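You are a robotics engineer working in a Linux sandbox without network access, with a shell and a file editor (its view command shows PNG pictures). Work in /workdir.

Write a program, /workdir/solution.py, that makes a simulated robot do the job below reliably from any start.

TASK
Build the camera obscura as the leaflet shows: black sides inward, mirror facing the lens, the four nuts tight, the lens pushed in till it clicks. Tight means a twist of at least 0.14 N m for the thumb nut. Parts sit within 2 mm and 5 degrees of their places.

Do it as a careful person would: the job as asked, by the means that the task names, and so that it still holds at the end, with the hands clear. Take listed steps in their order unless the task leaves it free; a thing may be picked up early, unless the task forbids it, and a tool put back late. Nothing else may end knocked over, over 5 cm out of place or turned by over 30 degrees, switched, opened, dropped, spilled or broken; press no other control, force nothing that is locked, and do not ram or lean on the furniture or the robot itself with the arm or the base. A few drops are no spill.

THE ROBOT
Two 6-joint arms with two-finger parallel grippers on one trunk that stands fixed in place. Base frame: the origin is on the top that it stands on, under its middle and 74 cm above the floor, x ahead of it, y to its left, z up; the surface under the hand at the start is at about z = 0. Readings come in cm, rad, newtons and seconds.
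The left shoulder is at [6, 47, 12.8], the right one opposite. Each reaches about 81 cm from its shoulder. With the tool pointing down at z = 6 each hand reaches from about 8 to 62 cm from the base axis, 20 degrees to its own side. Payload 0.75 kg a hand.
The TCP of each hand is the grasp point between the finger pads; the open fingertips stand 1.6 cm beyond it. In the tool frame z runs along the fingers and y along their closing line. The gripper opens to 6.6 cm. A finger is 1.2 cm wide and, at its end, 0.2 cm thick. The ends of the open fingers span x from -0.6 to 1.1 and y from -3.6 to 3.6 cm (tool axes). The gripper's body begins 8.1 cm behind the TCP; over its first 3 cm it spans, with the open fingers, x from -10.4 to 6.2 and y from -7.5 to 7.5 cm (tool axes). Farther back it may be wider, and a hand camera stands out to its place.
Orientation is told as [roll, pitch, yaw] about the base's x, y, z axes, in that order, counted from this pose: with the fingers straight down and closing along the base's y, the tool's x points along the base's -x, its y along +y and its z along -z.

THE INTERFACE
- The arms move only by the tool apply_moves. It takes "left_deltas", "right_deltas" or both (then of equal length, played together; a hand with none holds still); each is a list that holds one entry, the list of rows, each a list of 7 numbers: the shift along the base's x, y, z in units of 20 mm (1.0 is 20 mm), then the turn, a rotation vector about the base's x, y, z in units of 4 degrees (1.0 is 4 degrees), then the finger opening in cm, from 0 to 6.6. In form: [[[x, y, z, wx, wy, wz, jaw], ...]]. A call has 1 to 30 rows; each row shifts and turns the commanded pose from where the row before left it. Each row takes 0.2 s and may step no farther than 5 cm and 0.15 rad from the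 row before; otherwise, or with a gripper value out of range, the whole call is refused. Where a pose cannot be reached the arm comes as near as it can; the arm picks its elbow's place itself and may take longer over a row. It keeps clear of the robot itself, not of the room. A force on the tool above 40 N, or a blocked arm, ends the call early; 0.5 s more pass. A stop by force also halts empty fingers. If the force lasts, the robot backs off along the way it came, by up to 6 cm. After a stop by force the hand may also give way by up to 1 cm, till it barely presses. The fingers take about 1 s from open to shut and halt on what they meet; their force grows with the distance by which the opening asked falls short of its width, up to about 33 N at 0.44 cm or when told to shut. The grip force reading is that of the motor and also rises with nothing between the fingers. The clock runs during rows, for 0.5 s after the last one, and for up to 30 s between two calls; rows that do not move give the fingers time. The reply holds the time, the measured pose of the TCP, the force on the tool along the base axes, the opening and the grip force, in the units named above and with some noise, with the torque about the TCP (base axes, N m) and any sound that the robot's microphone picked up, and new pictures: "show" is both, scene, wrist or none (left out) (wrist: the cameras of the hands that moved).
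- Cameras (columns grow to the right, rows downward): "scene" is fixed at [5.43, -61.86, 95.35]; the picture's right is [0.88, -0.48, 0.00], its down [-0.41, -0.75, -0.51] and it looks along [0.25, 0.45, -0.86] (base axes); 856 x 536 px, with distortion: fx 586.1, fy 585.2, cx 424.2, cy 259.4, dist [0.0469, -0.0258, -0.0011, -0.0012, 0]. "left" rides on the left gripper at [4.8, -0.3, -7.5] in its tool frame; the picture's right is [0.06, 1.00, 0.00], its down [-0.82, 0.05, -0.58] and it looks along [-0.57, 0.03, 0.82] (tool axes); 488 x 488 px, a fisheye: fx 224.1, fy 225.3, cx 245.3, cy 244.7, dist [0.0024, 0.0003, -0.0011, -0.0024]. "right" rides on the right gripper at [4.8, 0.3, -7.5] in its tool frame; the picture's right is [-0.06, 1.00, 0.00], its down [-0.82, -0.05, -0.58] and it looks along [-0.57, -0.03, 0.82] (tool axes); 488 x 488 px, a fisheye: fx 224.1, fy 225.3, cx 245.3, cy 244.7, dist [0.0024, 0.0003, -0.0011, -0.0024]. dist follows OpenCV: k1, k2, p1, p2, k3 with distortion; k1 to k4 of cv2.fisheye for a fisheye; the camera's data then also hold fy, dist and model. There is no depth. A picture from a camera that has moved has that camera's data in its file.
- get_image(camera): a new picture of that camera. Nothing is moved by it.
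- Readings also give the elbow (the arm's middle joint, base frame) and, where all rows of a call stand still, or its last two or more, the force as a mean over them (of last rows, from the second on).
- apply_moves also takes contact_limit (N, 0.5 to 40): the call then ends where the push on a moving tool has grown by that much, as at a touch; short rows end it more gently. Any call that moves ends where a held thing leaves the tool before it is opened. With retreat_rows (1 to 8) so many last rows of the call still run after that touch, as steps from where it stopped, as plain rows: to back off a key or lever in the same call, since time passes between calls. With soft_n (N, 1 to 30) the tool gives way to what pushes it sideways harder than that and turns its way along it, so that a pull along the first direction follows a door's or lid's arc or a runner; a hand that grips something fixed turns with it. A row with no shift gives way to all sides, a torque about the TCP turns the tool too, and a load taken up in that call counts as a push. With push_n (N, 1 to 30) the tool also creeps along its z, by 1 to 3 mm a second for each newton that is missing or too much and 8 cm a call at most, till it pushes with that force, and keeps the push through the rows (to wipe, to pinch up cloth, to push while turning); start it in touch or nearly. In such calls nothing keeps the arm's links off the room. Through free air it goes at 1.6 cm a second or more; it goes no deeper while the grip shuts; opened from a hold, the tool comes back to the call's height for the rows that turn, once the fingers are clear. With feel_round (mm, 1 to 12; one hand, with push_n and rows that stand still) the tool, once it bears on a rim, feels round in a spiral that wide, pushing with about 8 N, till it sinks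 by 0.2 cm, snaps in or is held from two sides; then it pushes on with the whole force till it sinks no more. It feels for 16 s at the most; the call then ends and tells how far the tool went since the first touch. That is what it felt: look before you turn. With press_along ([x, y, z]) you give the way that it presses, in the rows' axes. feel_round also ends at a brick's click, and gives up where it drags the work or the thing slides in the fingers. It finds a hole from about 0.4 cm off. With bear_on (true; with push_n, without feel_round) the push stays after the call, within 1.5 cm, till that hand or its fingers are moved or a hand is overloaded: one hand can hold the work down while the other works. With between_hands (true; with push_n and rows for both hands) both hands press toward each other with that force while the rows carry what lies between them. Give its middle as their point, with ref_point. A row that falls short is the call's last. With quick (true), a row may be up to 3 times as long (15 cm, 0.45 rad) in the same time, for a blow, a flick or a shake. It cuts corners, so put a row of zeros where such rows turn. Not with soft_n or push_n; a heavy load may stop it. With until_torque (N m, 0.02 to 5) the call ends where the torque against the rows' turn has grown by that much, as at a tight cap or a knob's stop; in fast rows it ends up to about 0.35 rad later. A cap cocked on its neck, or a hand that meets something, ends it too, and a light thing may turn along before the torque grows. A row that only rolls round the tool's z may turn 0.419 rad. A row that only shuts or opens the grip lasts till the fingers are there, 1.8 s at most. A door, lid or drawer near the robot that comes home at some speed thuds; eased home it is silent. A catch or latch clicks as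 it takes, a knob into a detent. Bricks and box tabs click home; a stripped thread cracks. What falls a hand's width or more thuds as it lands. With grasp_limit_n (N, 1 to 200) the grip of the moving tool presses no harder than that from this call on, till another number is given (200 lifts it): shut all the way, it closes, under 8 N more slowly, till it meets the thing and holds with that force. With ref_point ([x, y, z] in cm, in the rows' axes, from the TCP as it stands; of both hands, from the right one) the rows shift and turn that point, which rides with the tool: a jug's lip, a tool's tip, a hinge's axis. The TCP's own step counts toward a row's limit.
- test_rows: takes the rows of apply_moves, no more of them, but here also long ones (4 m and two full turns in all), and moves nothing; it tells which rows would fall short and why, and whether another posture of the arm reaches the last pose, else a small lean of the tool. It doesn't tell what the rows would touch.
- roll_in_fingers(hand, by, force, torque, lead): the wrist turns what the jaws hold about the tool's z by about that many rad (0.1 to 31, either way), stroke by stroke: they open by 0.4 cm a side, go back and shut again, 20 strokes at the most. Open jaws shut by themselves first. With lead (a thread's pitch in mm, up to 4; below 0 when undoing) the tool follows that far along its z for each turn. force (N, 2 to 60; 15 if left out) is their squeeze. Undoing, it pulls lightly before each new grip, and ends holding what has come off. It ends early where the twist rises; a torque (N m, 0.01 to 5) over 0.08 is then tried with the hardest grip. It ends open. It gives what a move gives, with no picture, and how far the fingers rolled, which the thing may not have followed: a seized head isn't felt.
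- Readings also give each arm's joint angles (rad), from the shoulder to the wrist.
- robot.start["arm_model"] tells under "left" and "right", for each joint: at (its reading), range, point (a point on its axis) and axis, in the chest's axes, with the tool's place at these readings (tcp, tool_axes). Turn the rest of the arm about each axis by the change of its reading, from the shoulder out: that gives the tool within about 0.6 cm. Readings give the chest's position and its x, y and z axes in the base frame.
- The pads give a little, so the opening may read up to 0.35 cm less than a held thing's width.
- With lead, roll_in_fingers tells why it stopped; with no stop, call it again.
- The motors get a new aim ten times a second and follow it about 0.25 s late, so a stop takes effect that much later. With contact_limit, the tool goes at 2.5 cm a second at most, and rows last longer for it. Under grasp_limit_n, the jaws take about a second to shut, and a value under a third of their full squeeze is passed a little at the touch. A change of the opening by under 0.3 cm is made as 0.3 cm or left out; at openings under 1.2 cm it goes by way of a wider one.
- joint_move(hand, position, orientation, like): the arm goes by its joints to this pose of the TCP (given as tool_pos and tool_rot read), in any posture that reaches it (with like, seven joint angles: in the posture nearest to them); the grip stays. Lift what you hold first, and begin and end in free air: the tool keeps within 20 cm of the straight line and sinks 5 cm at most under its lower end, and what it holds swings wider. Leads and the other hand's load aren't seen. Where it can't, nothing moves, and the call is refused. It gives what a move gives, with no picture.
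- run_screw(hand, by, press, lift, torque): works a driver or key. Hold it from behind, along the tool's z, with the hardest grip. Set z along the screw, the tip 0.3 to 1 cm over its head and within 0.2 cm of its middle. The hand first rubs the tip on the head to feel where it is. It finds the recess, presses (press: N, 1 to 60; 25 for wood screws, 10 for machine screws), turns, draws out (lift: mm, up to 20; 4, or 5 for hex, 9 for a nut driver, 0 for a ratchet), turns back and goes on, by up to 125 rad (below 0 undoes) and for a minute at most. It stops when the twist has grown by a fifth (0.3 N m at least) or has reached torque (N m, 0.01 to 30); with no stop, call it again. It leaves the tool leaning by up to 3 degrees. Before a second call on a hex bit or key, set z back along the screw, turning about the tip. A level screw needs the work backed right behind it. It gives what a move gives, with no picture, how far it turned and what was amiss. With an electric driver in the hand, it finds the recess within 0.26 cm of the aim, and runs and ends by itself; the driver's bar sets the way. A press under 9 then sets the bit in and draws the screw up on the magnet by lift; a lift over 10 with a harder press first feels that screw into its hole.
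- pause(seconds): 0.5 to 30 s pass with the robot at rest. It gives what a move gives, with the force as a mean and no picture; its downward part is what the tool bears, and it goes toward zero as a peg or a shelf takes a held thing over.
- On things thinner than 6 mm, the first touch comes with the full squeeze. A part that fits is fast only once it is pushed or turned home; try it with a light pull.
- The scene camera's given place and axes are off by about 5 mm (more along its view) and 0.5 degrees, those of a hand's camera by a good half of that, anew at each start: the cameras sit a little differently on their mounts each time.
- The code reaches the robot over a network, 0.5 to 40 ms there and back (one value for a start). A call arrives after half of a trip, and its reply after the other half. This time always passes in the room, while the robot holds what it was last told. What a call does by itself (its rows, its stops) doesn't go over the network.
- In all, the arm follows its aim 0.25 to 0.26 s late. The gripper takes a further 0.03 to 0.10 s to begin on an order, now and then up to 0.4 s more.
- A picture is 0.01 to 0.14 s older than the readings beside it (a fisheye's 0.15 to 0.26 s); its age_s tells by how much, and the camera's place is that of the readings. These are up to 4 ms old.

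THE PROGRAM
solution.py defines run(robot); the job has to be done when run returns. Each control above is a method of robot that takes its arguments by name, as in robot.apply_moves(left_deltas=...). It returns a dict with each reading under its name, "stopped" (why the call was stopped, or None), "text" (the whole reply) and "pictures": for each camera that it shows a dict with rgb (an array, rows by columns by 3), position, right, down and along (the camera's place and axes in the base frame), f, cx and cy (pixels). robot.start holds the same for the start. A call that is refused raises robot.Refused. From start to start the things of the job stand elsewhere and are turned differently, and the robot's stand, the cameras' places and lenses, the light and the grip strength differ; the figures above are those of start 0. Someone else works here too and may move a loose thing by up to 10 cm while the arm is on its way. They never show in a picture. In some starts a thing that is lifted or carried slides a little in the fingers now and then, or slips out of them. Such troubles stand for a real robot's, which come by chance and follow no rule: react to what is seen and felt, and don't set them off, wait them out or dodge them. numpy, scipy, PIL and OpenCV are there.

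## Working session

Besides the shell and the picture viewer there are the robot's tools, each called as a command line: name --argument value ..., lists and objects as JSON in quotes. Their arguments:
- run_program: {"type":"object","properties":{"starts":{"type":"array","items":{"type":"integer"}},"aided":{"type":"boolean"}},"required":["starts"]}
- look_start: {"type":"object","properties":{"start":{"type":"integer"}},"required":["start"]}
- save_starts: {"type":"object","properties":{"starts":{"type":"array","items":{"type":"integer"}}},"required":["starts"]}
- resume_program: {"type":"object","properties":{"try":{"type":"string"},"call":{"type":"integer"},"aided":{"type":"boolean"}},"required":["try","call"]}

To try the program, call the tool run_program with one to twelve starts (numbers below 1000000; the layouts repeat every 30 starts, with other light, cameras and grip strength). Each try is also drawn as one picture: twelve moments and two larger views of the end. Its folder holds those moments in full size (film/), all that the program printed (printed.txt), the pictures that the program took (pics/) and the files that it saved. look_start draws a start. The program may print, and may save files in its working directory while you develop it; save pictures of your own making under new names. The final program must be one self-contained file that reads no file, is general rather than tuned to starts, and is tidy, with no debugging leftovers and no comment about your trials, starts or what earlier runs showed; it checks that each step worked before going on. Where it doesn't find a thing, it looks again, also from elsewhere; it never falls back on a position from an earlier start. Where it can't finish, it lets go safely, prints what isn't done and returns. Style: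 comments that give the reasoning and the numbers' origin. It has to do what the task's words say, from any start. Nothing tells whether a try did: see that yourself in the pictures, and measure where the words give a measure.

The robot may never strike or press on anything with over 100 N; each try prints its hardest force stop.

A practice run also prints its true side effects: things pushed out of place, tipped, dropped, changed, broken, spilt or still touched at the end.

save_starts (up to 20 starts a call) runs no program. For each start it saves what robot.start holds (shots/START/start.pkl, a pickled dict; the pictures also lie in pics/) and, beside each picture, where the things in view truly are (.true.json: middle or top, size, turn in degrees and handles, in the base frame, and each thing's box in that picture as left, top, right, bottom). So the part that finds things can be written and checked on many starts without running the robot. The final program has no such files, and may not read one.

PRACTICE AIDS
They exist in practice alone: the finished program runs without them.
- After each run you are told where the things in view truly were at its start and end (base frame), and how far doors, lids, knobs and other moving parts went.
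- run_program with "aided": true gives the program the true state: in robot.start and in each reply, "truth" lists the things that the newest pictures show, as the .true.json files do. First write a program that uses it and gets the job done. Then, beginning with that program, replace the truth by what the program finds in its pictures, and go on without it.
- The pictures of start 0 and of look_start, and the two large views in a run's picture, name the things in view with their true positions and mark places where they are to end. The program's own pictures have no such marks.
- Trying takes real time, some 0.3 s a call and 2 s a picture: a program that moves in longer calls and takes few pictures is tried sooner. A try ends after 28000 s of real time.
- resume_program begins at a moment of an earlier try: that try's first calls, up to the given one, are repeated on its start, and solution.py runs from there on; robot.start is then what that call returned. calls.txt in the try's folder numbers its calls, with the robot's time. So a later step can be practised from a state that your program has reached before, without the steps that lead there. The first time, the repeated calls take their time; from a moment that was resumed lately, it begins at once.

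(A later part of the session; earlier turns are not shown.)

```bash
cd /workdir; sed -n 1,370p src/i_hand.py
```

```text
from h_plan import *

# ---------------------------------------------------------------- watching the work

# How far things may lie off in a new picture: three shifts and three turns.
NEARBY = np.array([1, 1, .1, .001, .001, .1])  # a thing on the table
ASTRAY = np.array([.3, .3, .3, .05, .05, .05])  # a part that should be in its seat
WATCHER = np.repeat([.3, .4 * DEG], 3)  # one hand's camera, as judged from the other hand
# How a part may have moved between the pads: aside, down, and swung about the closing line.
SLIDES = np.array([shift(aside, 0, -down) @ about(1, swing * DEG) for aside in np.arange(-.6, .61, .075)
                   for down in np.arange(-.6, 1.3, .075) for swing in np.arange(-12, 13, 1.5)])
SLIDE_SIZES = np.hypot(norm(SLIDES[:, :3, 3]), 3 * SLIDES[:, 0, 2])
# How a thing on the table may have been nudged.
NUDGES = np.array([flat(x, y, yaw * DEG) for x in np.arange(-1.2, 1.21, .1) for y in np.arange(-1.2, 1.21, .1) for yaw in (0, -1.5, 1.5, -3, 3)])
SHOVES = np.array([flat(x, y, yaw * DEG) for yaw in (0, -9, 9, -18, 18) for x, y in ((0, 0), (2, 0), (-2, 0), (0, 2), (0, -2))])
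FAR_OFF, CLOSE = (14, 10, 7, 4, 2.5, 1.5), (5, 3, 2, 1.5)  # how many pixels far edges are sought, round by round


class Watcher(Planner):
    """While one hand works, the other looks on from the side. A hand's own camera cannot tell how a part has slid in it."""

    def refit(self, views, thing, play, reaches, **options):
        """Fits a thing to these pictures, and gives how well it then agrees."""
        others = [other for other in self.things + [arm.load for arm in self.arms] if other and other not in thing.members]
        return agreement(adjust(views, {thing: play}, others, reaches, **options))

    def best_fit(self, views, thing, frames, play, reaches, **options):
        """Fits a thing from each of these frames and keeps the best, the first if they are about as good."""
        fits = []
        for T in frames:
            thing.put(T)
            fits.append((self.refit(views, thing, play, reaches, **options), thing.T))
        best = np.argmax([fit + .03 * (number == 0) for number, (fit, _) in enumerate(fits)])
        thing.put(fits[best][1])
        self.show(getattr(thing, "name", "build")[:6] + " " + " ".join("%.2f" % f for f, _ in fits), views, thing.members, offset(frames[0], thing.T))  # dev
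        return fits[best][0]

    def likeliest(self, views, thing, frames, step, doubts=None):
        """Of many frames for a thing, the one that puts most of its edges, sampled every so many pixels, on the pictures' edges.

        doubts gives each frame the share of these that it forfeits beforehand; the faces then have to look plain too.
        """
        others = self.things + [arm.load for arm in self.arms if arm.load]
        found = [edges for view in views for member in thing.members for edges in [view.edges(member, others, step)] if edges]
        votes = sum(edges.votes(frames @ (inv(thing.T) @ edges.thing.T)) for edges in found)
        if doubts is not None:
            votes -= sum(doubts * len(edges.points) + 4 * edges.view.clutter(thing, others, frames) for edges in found)
        return frames[votes.argmax()] if found else thing.T

    def side_views(self, arm, holder, postures):
        """Postures from which this arm's camera sees the other's load when that has these postures, the best first."""
        bodies = [self.body(holder, q) for q in postures]
        skin = holder.load.shape.skin
        points = np.vstack([at(body[-1].T, skin[::len(skin) // 20 + 1]) for body in bodies])
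        middle, closing, choices = points.mean(0), bodies[0][0].T[:3, 1], []
        homeward = np.arctan2(*(arm.shoulder - middle)[1::-1])
        for side, up, far, lean, roll in np.random.default_rng(0).uniform([-1.9, .2, 15, 0, -2], [1.9, .9, 38, .9, 2], (1000, 5)):
            level = about(2, homeward + side + np.pi)
            sight, tool = (level @ about(1, up))[:3, 0], level @ about(1, -lean) @ about(2, roll) @ DOWN
            if sight @ (tool @ arm.mount)[:3, 2] > .75:
                q = arm.angles(shift(*middle - far * sight - at(tool, arm.mount[:3, 3])) @ tool)
                choices.append((strain(q) + (far / 20) ** 2 + 2 * up ** 2 + 2 * (1 - abs(sight @ closing)) ** 2, q))
        seen, way = [], [part for q, body in zip(postures, bodies) for part in body + arm_parts(holder, q)]
        for cost, q in sorted(choices, key=lambda choice: choice[0]):
            hand = hand_parts(arm.pose(q), OPEN) if cost < np.inf and len(seen) < 12 else None
            if hand and clearance(hand + arm_parts(arm, q)[1:], way) > 3 and self.room(arm, q) > 2.5:
                eye = at(hand[0].T, arm.mount[:3, 3])
                blinds = self.things + [Thing(RAIL_SHAPE, hand[0].T), hand[0]] + [part for body in bodies for part in body[:2]]
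                seen.append((cost + 6 * np.mean(cast(blinds, eye, unit(points - eye))[0] < norm(points - eye) - .3), q))
        return [q for _, q in sorted(seen, key=lambda choice: choice[0])]

    def look_on(self, holder, low):
        """Brings the free hand to where it sees the held part, now and in the low posture."""
        arm = self.other(holder)
        arm.jaw = OPEN
        for q in self.side_views(arm, holder, [holder.q, low])[:3]:
            try:
                return self.travel(arm, q)
            except Trouble:
                continue
        self.park(arm)  # the working hand's own camera has to do

    def fit_build(self, views, reaches, *more):
        """Finds the camera obscura as built so far in a view of one hand or both, as the readings of the first one place it."""
        build, watcher = Group(*self.built, *more), dict.fromkeys(views[1:], WATCHER)
        before, fit = build.T, self.refit(views, build, NEARBY, reaches, shaky=watcher)
        if fit < .5:  # a narrow search can settle on the wrong one of two like edges
            fit = self.best_fit(views, build, [build.T, self.likeliest(views[:1], build, build.T @ NUDGES, 12)], NEARBY, CLOSE, shaky=watcher)
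        if fit < .35:  # the work may have dragged it round
            near, far = build.T, self.best_fit(views[:1], build, before @ SHOVES, NEARBY, FAR_OFF)
            fit = self.best_fit(views, build, [build.T if far > .45 else near], NEARBY, CLOSE, shaky=watcher)
        return fit

    def see_build(self, arm, reaches):
        """Takes a picture with each hand, and finds the build in them."""
        self.send({one: [] for one in self.arms}, 2, "wrist")
        views = [self.view(arm), self.view(self.other(arm))]
        if arm.load:
            arm.load.T = arm.pose() @ arm.hold
        before = self.base.T  # dev
        fit = self.fit_build(views, reaches)
        self.show("build %.2f" % fit, views, self.built, offset(before, self.base.T))  # dev
        self.record("build", views)  # dev
        return views, fit

    def find_build(self, arm, *more):
        """Finds the build in a new picture of this hand alone."""
        self.send({arm: []}, 2, "wrist")
        before = self.base.T  # dev
        fit = self.fit_build([self.view(arm)], FAR_OFF, *more)
        self.show("found %.2f" % fit, [self.view(arm)], self.built + list(more), offset(before, self.base.T))  # dev

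    def see_grooves(self, view, post):
        """Weighs which two faces of a post are grooved, by the grooves' own edges and the unbroken rims. True if it had to be turned."""
        frames = [post.T @ about(2, quarters * QUARTER) for quarters in range(4)]
        for quarters, post.T in enumerate(frames):
            if edges := view.edges(post, self.things, 2):
                edges.match(1.5)
                x, y, z = edges.points.T
                inner, outer = np.sort(np.abs([x, y]), 0)
                telling = (inner < .26) & ((np.maximum(x, y) > .59) | (outer > 1.09) & (np.abs(z - 4) > 3.99))
                post.grooves[quarters] += (edges.agreement()[telling] - .4).sum()
        best = post.grooves.argmax()
        print("   grooves", post.grooves.round())  # dev
        post.T, post.grooves = frames[best], np.roll(post.grooves, -best)
        return best > 0

    def see_load(self, views):
        """Measures whether the part has slid or swung between the pads since it was last seen. Gives how far."""
        arm = views[0].arm
        part, tool = arm.load, arm.pose()
        pads = flat(*at(tool, PADS)[:2], yaw_of(tool @ about(2, np.pi / 2)) - np.pi / 2, at(tool, PADS)[2])
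        frames = pads @ SLIDES @ (inv(pads) @ part.T)
        way = offset(part.T, self.likeliest(views, part, frames, 4, .04 * np.minimum(SLIDE_SIZES, .8)))
        far = norm(at(moved(part.T, way), part.shape.skin) - at(part.T, part.shape.skin)).max()
        # The pictures tell it to about 2 mm, no better than the grasp itself was known. So small changes count half.
        part.T = moved(part.T, way * (.5 + .5 * ramp(far, .2, .4)))
        arm.hold = inv(tool) @ part.T
        self.show("load %.2f" % far, views, [part], way)  # dev
        return far


# ---------------------------------------------------------------- taking and placing


SHOULDER = np.eye(6)[1]
PRESS = .5  # with its aim this far past a touch, the soft shoulder presses with 2 to 4 N
CREEP = .5  # cm, times the sine and cosine of the lean
GOLDEN = 2.4  # steps of this angle never repeat a direction


class Insertion:
    """Takes a held part through the gates of its seat.

    The arm cannot aim as finely as the seats demand. So the shoulder lets the part down onto each rim ever so
    lightly while waist and wrist stroke it to and fro, each time in a new direction, till it sinks in.
    """

    def __init__(self, rig, arm, seat, T, attempt):
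        self.rig, self.arm, self.seat, self.T, self.part, self.clicks = rig, arm, seat, T, arm.load, rig.clicks
        # A part that bears on one corner swings between the pads; every other attempt swings it back.
        self.gates = [gate.reversed() if attempt % 2 else gate for gate in seat.gates]
        self.pose, self.aside, self.strokes = self.gates[0].pose, np.zeros(6), 20 * attempt
        self.log = ""  # dev

    def way(self, height):
        return self.rig.base.T @ shift(*self.seat.out * height) @ self.T

    def tool(self, height):
        return self.way(height) @ twist(self.aside) @ self.pose @ inv(self.arm.hold)

    def where(self, q=None):
        """The part's height, and how far it lies off its way."""
        T = self.arm.pose(q) @ self.arm.hold @ inv(self.pose)
        height = ((inv(self.rig.base.T) @ T)[:3, 3] - self.T[:3, 3]) @ self.seat.out
        return height, untwist(inv(self.way(height)) @ T) - self.aside

    def lowered(self, q, height):
        """That posture with the shoulder turned till the part is at this height."""
        now, lower = self.where(q)[0], self.where(q + .01 * SHOULDER)[0]
        return q + .01 * SHOULDER * (height - now) / (lower - now)

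    def line_up(self):
        """Brings the part before its seat, till the pictures confirm how it is held."""
        arm, rig = self.arm, self.rig
        rig.see_load(rig.see_build(arm, FAR_OFF)[0])
        for _ in range(3):
            rig.settle(arm, self.tool(self.seat.depth + 1), .15, arm.hold[:3, 3], 3)
            if rig.see_load(rig.see_build(arm, CLOSE)[0]) < .3:
                break

    def back_out(self):
        """Draws the part out of its seat; if that way is beyond reach, the hand just rises."""
        self.pose, self.aside, end = self.gates[0].pose, np.zeros(6), self.seat.depth + 2
        try:
            path = self.rig.line(self.arm, self.tool(end), .7)
        except Trouble:
            path = np.array([raised(self.arm.q, height) for height in np.linspace(0, end - self.where()[0], 12)[1:]])
        self.rig.follow({self.arm: path}, free=False)

    def slide(self, end):
        """Goes straight in to about that height, letting the seat guide the hand. False at a jam."""
        aim = height = self.where()[0]
        while aim > end + .2 and height < aim + 1:
            aim = max(end, aim - 1.5)
            self.rig.glide(self.arm, self.tool(aim), .5, free=False)
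            height = self.where()[0]
            self.rig.tell("   slide %.2f h %.2f" % (aim, height), self.arm, self.tool(height))  # dev
        return height < aim + 1

    def hover(self, rim, **options):
        """Brings the part just over the rim, to where the shoulder alone can let it down."""
        q = within_reach(self.arm, self.tool(rim))
        for _ in range(4):
            self.rig.follow({self.arm: np.array([self.lowered(q, rim + .35)])}, **options)
            height, off = self.where()[0], self.where(self.lowered(self.arm.q, rim))[1]
            self.rig.tell("   hover h %.2f %s" % (height, (off * [10, 10, 10, 57, 57, 57]).round(1)), self.arm)  # dev
            if height > rim + .1 and norm(off * [1, 1, 1, 5, 5, 8]) < .13:
                break

    def stroke(self, ways, path):
        self.rig.stroke(self.arm, self.arm.hold, ways, path)

    def feel(self, gate, end):
        """Six growing strokes while the shoulder comes down, its aim to that height. Gives the height reached."""
        beats, q, (height, off) = np.arange(24), self.arm.q, self.where()
        angles = (self.strokes + beats // 4) * GOLDEN
        mix = np.c_[np.cos(angles), np.sin(angles), np.sin(.7 * angles)][:, :len(gate.ways)]
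        sizes = np.sin((beats + 1) * np.pi / 2) * np.linspace(.9, 1.5, len(beats))
        self.strokes += 6
        # Under the push a leaning hand gives way and creeps where its fingers point; the strokes' middle draws back as much.
        fingers, out = inv(self.arm.hold)[:3, 2], self.seat.out @ self.T[:3, :3]
        back = CREEP * (fingers @ out) * (fingers - (fingers @ out) * out) * ramp(beats, 6, 23)[:, None]
        middle = np.c_[back - np.clip(off[:3], -.3, .3), np.zeros((len(beats), 3))]
        path = np.linspace(self.lowered(q, min(end + PRESS + .2, height - .01)), self.lowered(q, end), len(beats))
        self.stroke(middle + sizes[:, None] * mix @ gate.ways, path)
        self.log += " %.2f" % self.where()[0]  # dev
        self.rig.tell("  gate %.1f feel h %.2f" % (gate.level, self.where()[0]), self.arm, self.tool(self.where()[0]))  # dev
        return self.where()[0]

    def press(self, height):
        """Takes the shoulder's aim down to that height. Gives the height reached."""
        self.rig.follow({self.arm: np.linspace(self.arm.q, self.lowered(self.arm.q, height), 3)[1:]}, free=False)
        return self.where()[0]

    def astray(self):
        return norm(self.where()[1][:3] + self.aside[:3]) > .55

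    def enter(self):
        """True once the part has passed all gates, as felt and then seen."""
        rims, misses, height = {gate: gate.level for gate in self.gates}, 0, np.inf
        while open_gates := [gate for gate in rims if height > rims[gate] - .3]:
            gate, rim = open_gates[0], rims[open_gates[0]]
            self.pose = gate.pose
            if misses or height > rim + .8:
                self.hover(rim, free=gate is self.gates[0])
            height = self.feel(gate, rim - PRESS)
            if rim - .3 < height < rim - .08 and not self.astray():  # the rim may be lower than thought
                height = self.feel(gate, height - PRESS)
            misses = 0 if height < rim - .3 else misses + 1
            if misses == 3 or height > gate.level + .35 or self.astray() and not misses:
                return False
            if misses:
                rims[gate] = max(height, gate.level - .15)
                self.aside = .3 * np.array([np.cos(self.strokes), np.sin(self.strokes)]) @ gate.ways[:2]
        self.rig.see_load(self.rig.see_build(self.arm, CLOSE)[0])
        (height, off), gate = self.where(), self.gates[-1]
        self.log += " seen %.2f/%.2f" % (height, height + np.cross(off[3:], gate.corner)[2])  # dev
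        return height + np.cross(off[3:], gate.corner)[2] < gate.level - .15 and not self.astray()

    def run(self):
        """True once the part is home, or so near that it can drop there."""
        if not self.enter():
            return False
        self.pose, drop = EYE, self.seat.drop
        return self.slide(drop + .3) and self.press(drop - PRESS * (.5 if drop else 1.5)) < drop + 1


WOUND = 2.85  # the roll joint's reach to either side, less a margin
PITCH = .07  # of the rods' thread
THREAD = .45  # how far above the plate a nut takes the thread, so it is down after some six and a half turns
TIGHT = .14


class Screwing(Insertion):
    """Runs a nut down by long rolls of the wrist alone; the other joints keep their aims and so hold the hand over the rod."""

    def line_up(self):
        """With the wrist wound up, the first roll takes the nut almost a turn onto the thread."""
        self.T = self.T @ about(2, within_reach(self.arm, self.tool(0))[5] + WOUND - .05)
        self.rig.travel(self.arm, within_reach(self.arm, self.tool(self.seat.depth + 2.5)))
        super().line_up()

    def roll(self, end, step=.4, **options):
        """Turns the last joint to that reading. False if the call was stopped."""
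        arm = self.arm
        count = min(int(abs(end - arm.aim[5]) / step) + 1, 30)
        row = [0, 0, 0, *arm.as_read(arm.aim)[:3, 2] * (end - arm.aim[5]) / count / (4 * DEG), arm.jaw]
        reply = self.rig.call("apply_moves", **{arm.name + "_deltas": [[row] * count]}, quick=True, **options)
        arm.aim = arm.q + droop(arm.q) if reply["stopped"] or "out of reach" in reply["text"] else np.r_[arm.aim[:5], end]
        t = self.rig.truth("nut", self.way(0)[:3, 3])  # dev
        print("   roll %.2f q5 %.3f h %.2f off %s T %s gap %.2f grip %s z %s clock %s %s" % (end, arm.q[5], self.where()[0], ((arm.pose() @ arm.hold)[:2, 3] - self.way(0)[:2, 3]) * 10, reply[arm.name + "_wrist_torque"], arm.gap, reply[arm.name + "_grip_force"], t and (t["centre"][2], t["yaw"], t["tilt"]), reply["clock"], (reply["stopped"] or "")[:70]), flush=True)  # dev
        return not reply["stopped"]

    def caught(self):
        """Whether the nut resists when the hand tugs it to and fro, along the closing line, with 2 or 3 N."""
        arm, aim, places = self.arm, self.arm.aim, []
        for side in (1, -1):
            self.rig.send({arm: [aim + self.rig.levers(arm, EYE, [side * Y])[0]]}, 1)
            places.append(arm.pose()[:3, 3])
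        self.rig.send({arm: [aim]})
        self.log += " tug %.2f" % norm(places[0] - places[1])  # dev
        return norm(places[0] - places[1]) < 1.1 * STROKE

    def see_nut(self, view):
        """Fits the nut, and with it the build, to the hand's own picture. False if it does not show."""
        rig, nut, play = self.rig, self.arm.load, NEARBY * [1, 1, .2, 1, 1, .01]
        before = nut.T = self.way(self.height)
        fit = rig.refit([view], nut, play, FAR_OFF)
        if fit < .45:
            fit = rig.best_fit([view], nut, [nut.T, rig.likeliest([view], nut, before @ NUDGES[::5], 5)], play, CLOSE)
        rig.show("nut %.2f" % fit, [view], [nut], offset(before, nut.T))  # dev
        rig.record("nut", [view])  # dev
        way = offset(before, nut.T)[:2]
        shown = fit > (.25 if norm(way) < .5 else .55)  # a far jump has to be clear
        if shown:
            Group(*rig.built).put(shift(*way) @ rig.base.T)
        return shown

    def regrip(self, start, squeeze):
        """Lets go, rolls back to that reading, centres the roll axis on the nut and grips again, with so many newtons."""
        arm, rig = self.arm, self.rig
        for _ in range(3):
            rig.grip(arm, 3.2)
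            self.roll(start, show="wrist")
            view = rig.view(arm)
            if not self.see_nut(view):  # from higher up the whole build shows
                rig.glide(arm, shift(z=3) @ arm.pose())
                rig.find_build(arm)
                self.see_nut(rig.view(arm))
            axis = flat(*self.way(0)[:2, 3], yaw_of(arm.pose()) + np.pi, DECK + .1) @ pinch(0, 0, .2)
            rig.settle(arm, axis @ twist(arm.error[16:] * [1, 1, 0, 1, 1, 0]), .08, PADS, 4)
            rig.send({arm: [arm.q]})
            print("   nut in tool", at(inv(arm.pose()), self.way(self.height)[:3, 3]), "tips %.2f" % (at(arm.pose(), (0, 0, TIP))[2] - DECK))  # dev
            rig.grip(arm, 0, grasp_limit_n=squeeze)
            if abs(arm.gap - HANDLING["nut"].width) < .13:
                return
        raise Lost(arm.load)

    def tighten(self):
        """Turns on in small steps with the hardest grip. True once the twist is enough, False if the nut still runs.

        The reading holds 0.02 N m of friction and scatters by 0.03, so four readings are averaged. The pads slip at about 0.2.
        """
        arm, twists = self.arm, []
        self.regrip(0, 200)
        for _ in range(14):
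            self.roll(arm.aim[5] + .04, .015)
            twists.append(-arm.pose()[:3, 2] @ self.rig.reply[arm.name + "_wrist_torque"])
            if len(twists) >= 4 and not .045 < np.mean(twists[-4:]) < TIGHT + .05:
                break
        self.log += " T" + "".join(" %.0f" % (100 * t) for t in twists[-4:])  # dev
        self.rig.send({arm: [arm.q]})
        return np.mean(twists[-4:]) > TIGHT + .02

    def wind(self, stroke):
        """One more stroke; true if the nut is then tight. A light grip gives way where the roll is a little off centre and
        so leaves the base in place; the last strokes are slower and firmer, so that the nut's landing is felt."""
        self.height = max(0, THREAD - PITCH * stroke * WOUND / np.pi)
        self.regrip(-WOUND, 6 if stroke < 5 else 12)
```

```bash
cd /workdir; sed -n 371,700p src/i_hand.py
```

```text
        if stroke < 5:
            self.roll(WOUND)
            return False
        self.log += " s%d" % stroke  # dev
        return (not self.roll(WOUND, .2, until_torque=.05) or stroke > 6) and self.tighten()

    def drive_home(self):
        """Stroke after stroke till the nut is tight. If that fails, it is left on its rod to be looked at anew."""
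        arm, nut = self.arm, self.part
        arm.width = 0  # the fingers open and shut on it from now on
        try:
            tight = any(map(self.wind, range(16)))
        except Trouble:
            tight = False
        self.rig.grip(arm, 3.2, grasp_limit_n=200)
        if not tight:
            arm.load = None
            raise Lost(nut)

    def run(self):
        arm, gate = self.arm, self.gates[0]
        self.hover(gate.level)
        if self.feel(gate, THREAD - .35) > THREAD + .15:
            self.feel(gate, THREAD - .4)
        if self.where()[0] < THREAD - .3:  # no rod has stopped it
            return False
        self.rig.send({arm: [arm.q + SHOULDER * arm.stick(arm.q)]})
        self.roll(WOUND, .3)
        self.rig.send({arm: [arm.q]})
        if not self.caught():
            self.roll(-WOUND, .3)
            return False
        self.drive_home()
        return True


class LevelInsertion(Insertion):
    """For the lens, which goes in level. The sticky shoulder would spoil its height, so it rests till the lens has entered."""
    NIMBLE = dict(joints=(0, 2, 3, 4, 5), weight=(.7, 1, 1, 1, 2, 2))

    def lowered(self, q, height):
        way = np.r_[self.seat.out @ self.T[:3, :3] * (height - self.where(q)[0]), 0, 0, 0]
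        return q + self.rig.levers(self.arm, self.arm.hold, way, **self.NIMBLE)

    def stroke(self, ways, path):
        self.rig.stroke(self.arm, self.arm.hold, ways, path, **self.NIMBLE)

    def snapped(self):
        """The lens looks home before it is, so only the sound tells."""
        return self.rig.clicks > self.clicks

    def push(self, point, way, forces):
        """Pushes ever harder with that point of the tool till the lens snaps in, and eases off again."""
        arm, rig = self.arm, self.rig
        entry, start, inward = arm.pose(), self.where()[0], rig.base.T[:3, :3] @ -self.seat.out
        for force in forces:
            if self.snapped() or self.where()[0] < -.9:
                break
            aim = arm.bearing(within_reach(arm, shift(*inward * (start - self.where()[0] + .1)) @ entry), point, force * way)
            done = rig.send({arm: np.linspace(arm.aim, aim, 4)[1:]}, 3)
            r = rig.reply  # dev
            print("push", force, "h %.2f" % self.where()[0], self.where()[1] * [10, 10, 10, 57, 57, 57], np.array(r[arm.name + "_wrist_force"]) @ rig.base.T[:3, :3], np.array(r[rig.other(arm).name + "_wrist_force"]) @ rig.base.T[:3, :3], [t and (t["centre"], t["yaw"], t["tilt"]) for t in (rig.truth("base", rig.base.middle), rig.truth("lens", self.way(0)[:3, 3]))], flush=True)  # dev
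            self.log += " p%d %.2f %.0f" % (force, self.where()[0], (np.array(r[arm.name + "_wrist_force"]) @ rig.base.T[:3, :3])[0])  # dev
            if not done:
                break
        rig.send({arm: np.linspace(arm.aim, arm.q, 4)[1:]})

    def shove(self, way):
        """Lets go of the lens and pushes on its front with the fingertips, which cannot slip as the pads do on its barrel."""
        arm, rig, lens = self.arm, self.rig, self.part
        rig.release(arm, 6)
        lens.T, axes = self.way(.2), arm.pose()[:3, :3]
        tips = max([(-.23, 0, TIP), (.76, 0, TIP)], key=lambda corner: axes @ corner @ way)
        arm.hold = inv(frame(at(self.way(0), (LENS.low[0], 0, 0)) - axes @ tips, axes)) @ self.way(0)
        rig.glide(arm, self.tool(1.6), 1)
        rig.grip(arm, 2)
        rig.find_build(arm, lens)
        rig.settle(arm, self.tool(.8), .15, tips, 4)
        rig.glide(arm, self.tool(0), .3, free=False)
        self.log += " shove"  # dev
        self.push(tips, way, range(8, 37, 4))
        rig.glide(arm, self.tool(1.6), 1)

    def drive_home(self):
        """Snaps the lens in while the other hand holds the build. If that fails, it is left in its bore to be looked at anew."""
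        arm, rig, holder = self.arm, self.rig, self.rig.other(self.arm)
        held = rig.hold_down(holder)
        way = rig.base.T[:3, :3] @ -self.seat.out - [0, 0, .1 if held else .4]  # with no hand on the build, the lens bears down on it
        try:
            if arm.jaw == 0:  # the pads hold up to about 20 N
                self.push(arm.hold[:3, 3], way, range(6, 19, 4))
            if not self.snapped():
                self.shove(way)
        except Trouble as trouble:
            print("Pushing the lens:", trouble)
        if held:
            rig.send({holder: np.linspace(holder.aim, holder.q, 4)[1:]})
            rig.withdraw(holder, 0)
        if not self.snapped():
            rig.release(arm, OPEN)
            raise Lost(self.part)

    def run(self):
        if not self.enter():
            return self.snapped()
        self.rig.send({self.arm: [self.arm.q]})
        if not self.snapped():
            self.drive_home()
        return True


METHODS = collections.defaultdict(lambda: Insertion, lens=LevelInsertion, nut=Screwing)


class Hands(Watcher):
    def see_part(self, view, part, reaches):
        """Fits a part on the table to a close view. False if the plan no longer suits it; if it is gone, it is lost."""
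        before, part.pivot, post = part.T, frame(axes=part.T[:3, :3].T), part.kind is KINDS["post"]
        turns = (0, 1, 2, 3) if post and not part.grooves.any() else (0,)
        fit = self.best_fit([view], part, [part.T @ about(2, quarters * QUARTER) for quarters in turns], NEARBY, reaches)
        if fit < .45:  # a shadow's edge may have drawn the fit aside
            level = part.T @ part.pivot
            fit = self.best_fit([view], part, [part.T, self.likeliest([view], part, level @ NUDGES @ inv(part.pivot), 5)], NEARBY, CLOSE)
        count, _, bare = Search([view], []).cover(part, view)
        print("   bare %.2f of %d" % (bare / (count + 1), count))  # dev
        if fit < .2 or bare > .5 * count + 20 and part.name not in ("screen", "mirror block"):
            raise Lost(part)
        if post:
            self.see_grooves(view, part)
        off = offset(before, part.T)
        return norm(off[:3]) < 1.2 and (norm(off[3:]) < .3 or len(HANDLING[part.name].twins) >= 12)

    def take(self, part, carry):
        """True once the hand holds the part clear of its place; False if it lies otherwise than the plan had it."""
        arm, grasp, handling = carry.arm, carry.grasp, HANDLING[part.name]
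        print("  take", part.name, arm.name, "cost %.1f lean %.0f" % (carry.cost, np.arccos(-grasp[2, 2]) / DEG), "relay" * (not carry.goal.seat))  # dev
        self.park(self.other(arm))
        arm.jaw, part.T = handling.opening, carry.start.T
        back = max(6, (part.T[2, 2] > .9) * (part.shape.high[2] + 1 - at(grasp, (0, 0, TIP))[2]))
        q = arm.angles(part.T @ grasp @ shift(z=-back))
        if not self.see_part(self.look_from(arm, q if strain(q) < np.inf else raised(within_reach(arm, part.T @ grasp), back)), part, FAR_OFF):
            return False
        self.settle(arm, part.T @ grasp @ shift(z=-3), .2)
        if not self.see_part(self.snap(arm), part, CLOSE):
            return False
        tool = part.T @ grasp
        self.settle(arm, tool, .1, PADS)
        if norm(offset(arm.pose(), tool)[:3]) > .6:
            raise Trouble("the hand does not get to the " + part.name)
        self.send({arm: [arm.q]}, 1, "wrist")  # aimed at where they are, the joints do not creep on while the fingers shut
        if not self.see_part(self.view(arm), part, CLOSE[2:]):
            return False
        self.tell("at grasp", arm, tool)  # dev
        self.grip(arm, 0)
        self.tell("shut", arm, tool)  # dev
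        width = handling.width * (np.abs(grasp[:2, 1]).sum() if part.name == "post" else 1)  # a post may be taken by its corners
        if abs(arm.gap - width + .1) > min(.3 + (width - handling.width) / 2, width / 3):
            self.grip(arm, handling.opening)
            raise Lost(part)
        # The fingers centre the part along their closing line; along the other two axes it lies as they met it.
        arm.load, arm.width, arm.hold = part, arm.gap, shift(*(inv(arm.pose()) @ tool)[:3, 3] * [1, 0, 1]) @ inv(grasp)
        self.things.remove(part)
        part.pivot = EYE
        if not self.on_base(part.T):
            part.home = Goal(part.T, carry.start.away, kind=part.kind)
        self.glide(arm, shift(*carry.start.away + [0, 0, 1]) @ arm.pose(), 1)
        return True

    def set_down(self, arm, goal):
        """Puts the held part on the table, or back into its stand."""
        part, tool = arm.load, goal.T @ inv(arm.hold)
        self.travel(arm, within_reach(arm, shift(*goal.away + [0, 0, .5]) @ tool))
        self.settle(arm, shift(*goal.away - [0, 0, .8]) @ tool, .2, arm.hold[:3, 3], 3)
        if goal.kind.stand is STAND:  # shaken across, a panel finds its slot
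            path = self.line(arm, shift(z=.3) @ tool, .07)
            self.stroke(arm, arm.hold, np.sin(np.arange(len(path)) * np.pi / 2)[:, None] * Y, path)
        self.glide(arm, shift(z=-.25) @ tool, .3, free=False)
        self.release(arm, min(arm.width + .45, OPEN))
        part.become(goal.kind, flat(*offset(goal.T, part.T)[:2], 0) @ goal.T)
        self.withdraw(arm, max(arm.jaw, HANDLING[part.name].opening))

    def put_aside(self, arm):
        """Puts the held part back where it came from or, if that is too awkward as it is now held, wherever it can."""
        part, grasp, goals = arm.load, inv(arm.hold), [arm.load.home]
        goal = self.easiest(part, arm, grasp, goals, HANDLING[part.name].loose)[1]
        if not goal:
            goals += self.empty_stands(part) if KINDS[part.name].stand is STAND else self.upright_spots(part, [(arm, grasp, 0)])
            goal = self.easiest(part, arm, grasp, goals, HANDLING[part.name].loose)[1]
        self.set_down(arm, goal or part.home)

    def lay_down(self, arm):
        """The last resort: lowers the held part, tilted as it is, onto the freest bit of table and lets go."""
        choices, tool = [], arm.pose()
        low = shift(*-tool[:2, 3], -min(map(lowest, self.body(arm, arm.q)))) @ tool
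        for x, y, yaw in itertools.product(range(5, 46, 5), range(-45, 46, 5), range(0, 360, 45)):
            T = flat(x, y, yaw * DEG) @ low
            if (cost := strain(q := arm.angles(shift(z=3) @ T))) < 3:
                choices.append((cost - clearance(self.body(arm, q), self.things + self.robot_parts(arm), 6), T))
        if choices:
            self.travel(arm, arm.angles(shift(z=3) @ cheapest(*choices)[1]))
            self.glide(arm, cheapest(*choices)[1], .5, free=False)
            self.release(arm, OPEN)
            self.withdraw(arm, OPEN)

    def release(self, arm, opening):
        self.send({arm: [arm.q]})  # else the hand would spring aside as the fingers part
        if arm.load:
            self.things.append(arm.load)
            arm.load.T, arm.load = arm.pose() @ arm.hold, None
        self.grip(arm, opening)

    def withdraw(self, arm, opening):
        """Opens the fingers and draws them back along their own line."""
        self.grip(arm, opening)
        for far in (6, 4, 2):
            if strain(arm.angles(arm.pose() @ shift(z=-far))) < np.inf:
                return self.glide(arm, arm.pose() @ shift(z=-far))

    def insert(self, arm, seat, T):
        """Brings the held part into its seat; T is its frame on the base."""
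        method = METHODS[seat.name]
        if method is not Screwing:  # a rolling hand needs all the room round it
            first = method(self, arm, seat, T, 0)
            self.travel(arm, within_reach(arm, first.tool(seat.depth + 2.5)))
            self.look_on(arm, within_reach(arm, first.tool(0)))
        for attempt in range(8):
            insertion = method(self, arm, seat, T, attempt)
            insertion.line_up()
            done = False  # dev
            try:
                if insertion.run():
                    done = True  # dev
                    return
            except Lost:
                raise
            except Trouble:
                self.say("TROUBLE within", __import__("sys").exc_info()[1])  # dev
                pass
            finally:  # dev
                self.say(seat.name[:4], arm.name[0], "%.0f" % (np.arccos(-arm.pose()[2, 2]) / DEG), done, insertion.log, "h %.2f" % insertion.where()[0])  # dev
            insertion.back_out()
        self.see_load(self.see_build(arm, FAR_OFF)[0])
        raise Trouble("the " + seat.name + " does not go into its seat")

    def hold_down(self, arm):
        """Presses on the top plate with shut fingers: left to itself, the build slides at about 18 N. False if this hand cannot."""
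        for tool in self.footholds(arm):
            try:
                self.grip(arm, 0)
                self.travel(arm, arm.angles(shift(z=3) @ tool))
            except Trouble:
                continue
            self.settle(arm, shift(z=1) @ tool, .15, (0, 0, TIP), 4)
            self.glide(arm, shift(z=-.3) @ tool, .3, free=False)
            self.send({arm: np.linspace(arm.aim, arm.bearing(arm.q, (0, 0, TIP), self.base.T[:3, :3] @ [-3, 0, -18]), 5)[1:]}, 2)
            # The joints' friction keeps the push up while the motors ease off, which leaves room below the stop at 40 N.
            self.send({arm: [arm.q + (arm.aim - arm.q) * min(1, 20 / norm(self.reply[arm.name + "_wrist_force"]))]}, 1)
            self.tell("hold", arm, tool)  # dev
            return True
        return False

    def rattle(self, arm, size):
        """Shakes the loosened fingers sideways, so that the part between them finds its way down."""
        beats, across = np.arange(1, 25)[:, None] * 2 * np.pi, arm.pose()[:3, 1]
        upright = inv(arm.pose()) @ flat(*arm.pose()[:2, 3], np.arctan2(across[1], across[0]), arm.pose()[2, 3])
        self.stroke(arm, upright, size * (np.sin(beats / 6) * X + .8 * np.sin(beats / 8) * Y))

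    def seated(self, arm, part, seat, T, slack=1):
        """Whether the released part is seen to be home. It may also rest on a rim, all round or with one edge."""
        views, _ = self.see_build(arm, CLOSE)
        half = part.shape.high[:2] - part.shape.middle[:2]
        tilted = [shift(z=.1 * half[k]) @ about(1 - k, angle) for k in (0, 1) for angle in (.1, -.1) if half.min() > 2]
        for _ in range(2):
            frames = [self.base.T @ shift(*seat.out * height) @ T @ tilt for height, tilt in [(0, EYE), (.4, EYE)] + [(0, tilt) for tilt in tilted]]
            fit = self.best_fit(views, part, frames, ASTRAY, CLOSE)
            if fit > .4:
                break
            part.T = self.base.T @ shift(*seat.out * .2) @ T  # the hand may see too little of the build without it
            self.fit_build(views, FAR_OFF, part)
        self.record("seated", views)  # dev
        off = offset(T @ shift(*part.shape.middle), inv(self.base.T) @ part.T @ shift(*part.shape.middle))
        self.check(part, T, fit, off)  # dev
        if fit < .15:
            raise Lost(part)
        return off[:3] @ seat.out < .2 * slack and norm(off[3:5]) < 4 * DEG * slack

    def let_go(self, arm, part, seat, T):
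        """Releases the part in its seat. True if it is seen to be home, also once the hand has left it."""
        handling = HANDLING[part.name]
        fast = seat.name in ("nut", "lens")  # these have been felt or heard to be home
        self.release(arm, max(handling.width + .35, arm.jaw))
        try:
            for size in () if fast else (1, 1.2, 1.4, 1, 1.6):
                if self.seated(arm, part, seat, T):
                    break
                self.rattle(arm, size)
        finally:
            self.withdraw(arm, handling.loose)
        if fast:
            part.T = self.base.T @ T
            self.find_build(arm, part)
        return fast or self.seated(arm, part, seat, T, 1.3) and not (seat.name == "post" and self.see_grooves(self.view(arm), part))

    def carry_out(self, part, carry):
        """Takes the part and puts it down at the goal, or fits it there. Gives the seat if it is then home in one."""
        arm, seat = carry.arm, carry.goal.seat
        self.grudges[arm, carry.grasp.tobytes()] += 1.5
        if self.take(part, carry):
            if seat:
                T = min(seat.frames, key=lambda T: norm(offset(self.base.T @ T, carry.goal.T)[3:]))
                self.insert(arm, seat, T)
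                return self.secure(part, seat, T) if self.let_go(arm, part, seat, T) else None
            self.set_down(arm, carry.goal)
            self.say("relay", part.name[:4], arm.name[0], part.middle.round())  # dev
        self.grudges[arm, carry.grasp.tobytes()] -= 1.5
        return None

    def secure(self, part, seat, T):
        part.become(KINDS[part.name], self.base.T @ T)
        self.built.append(part)
        return seat
```

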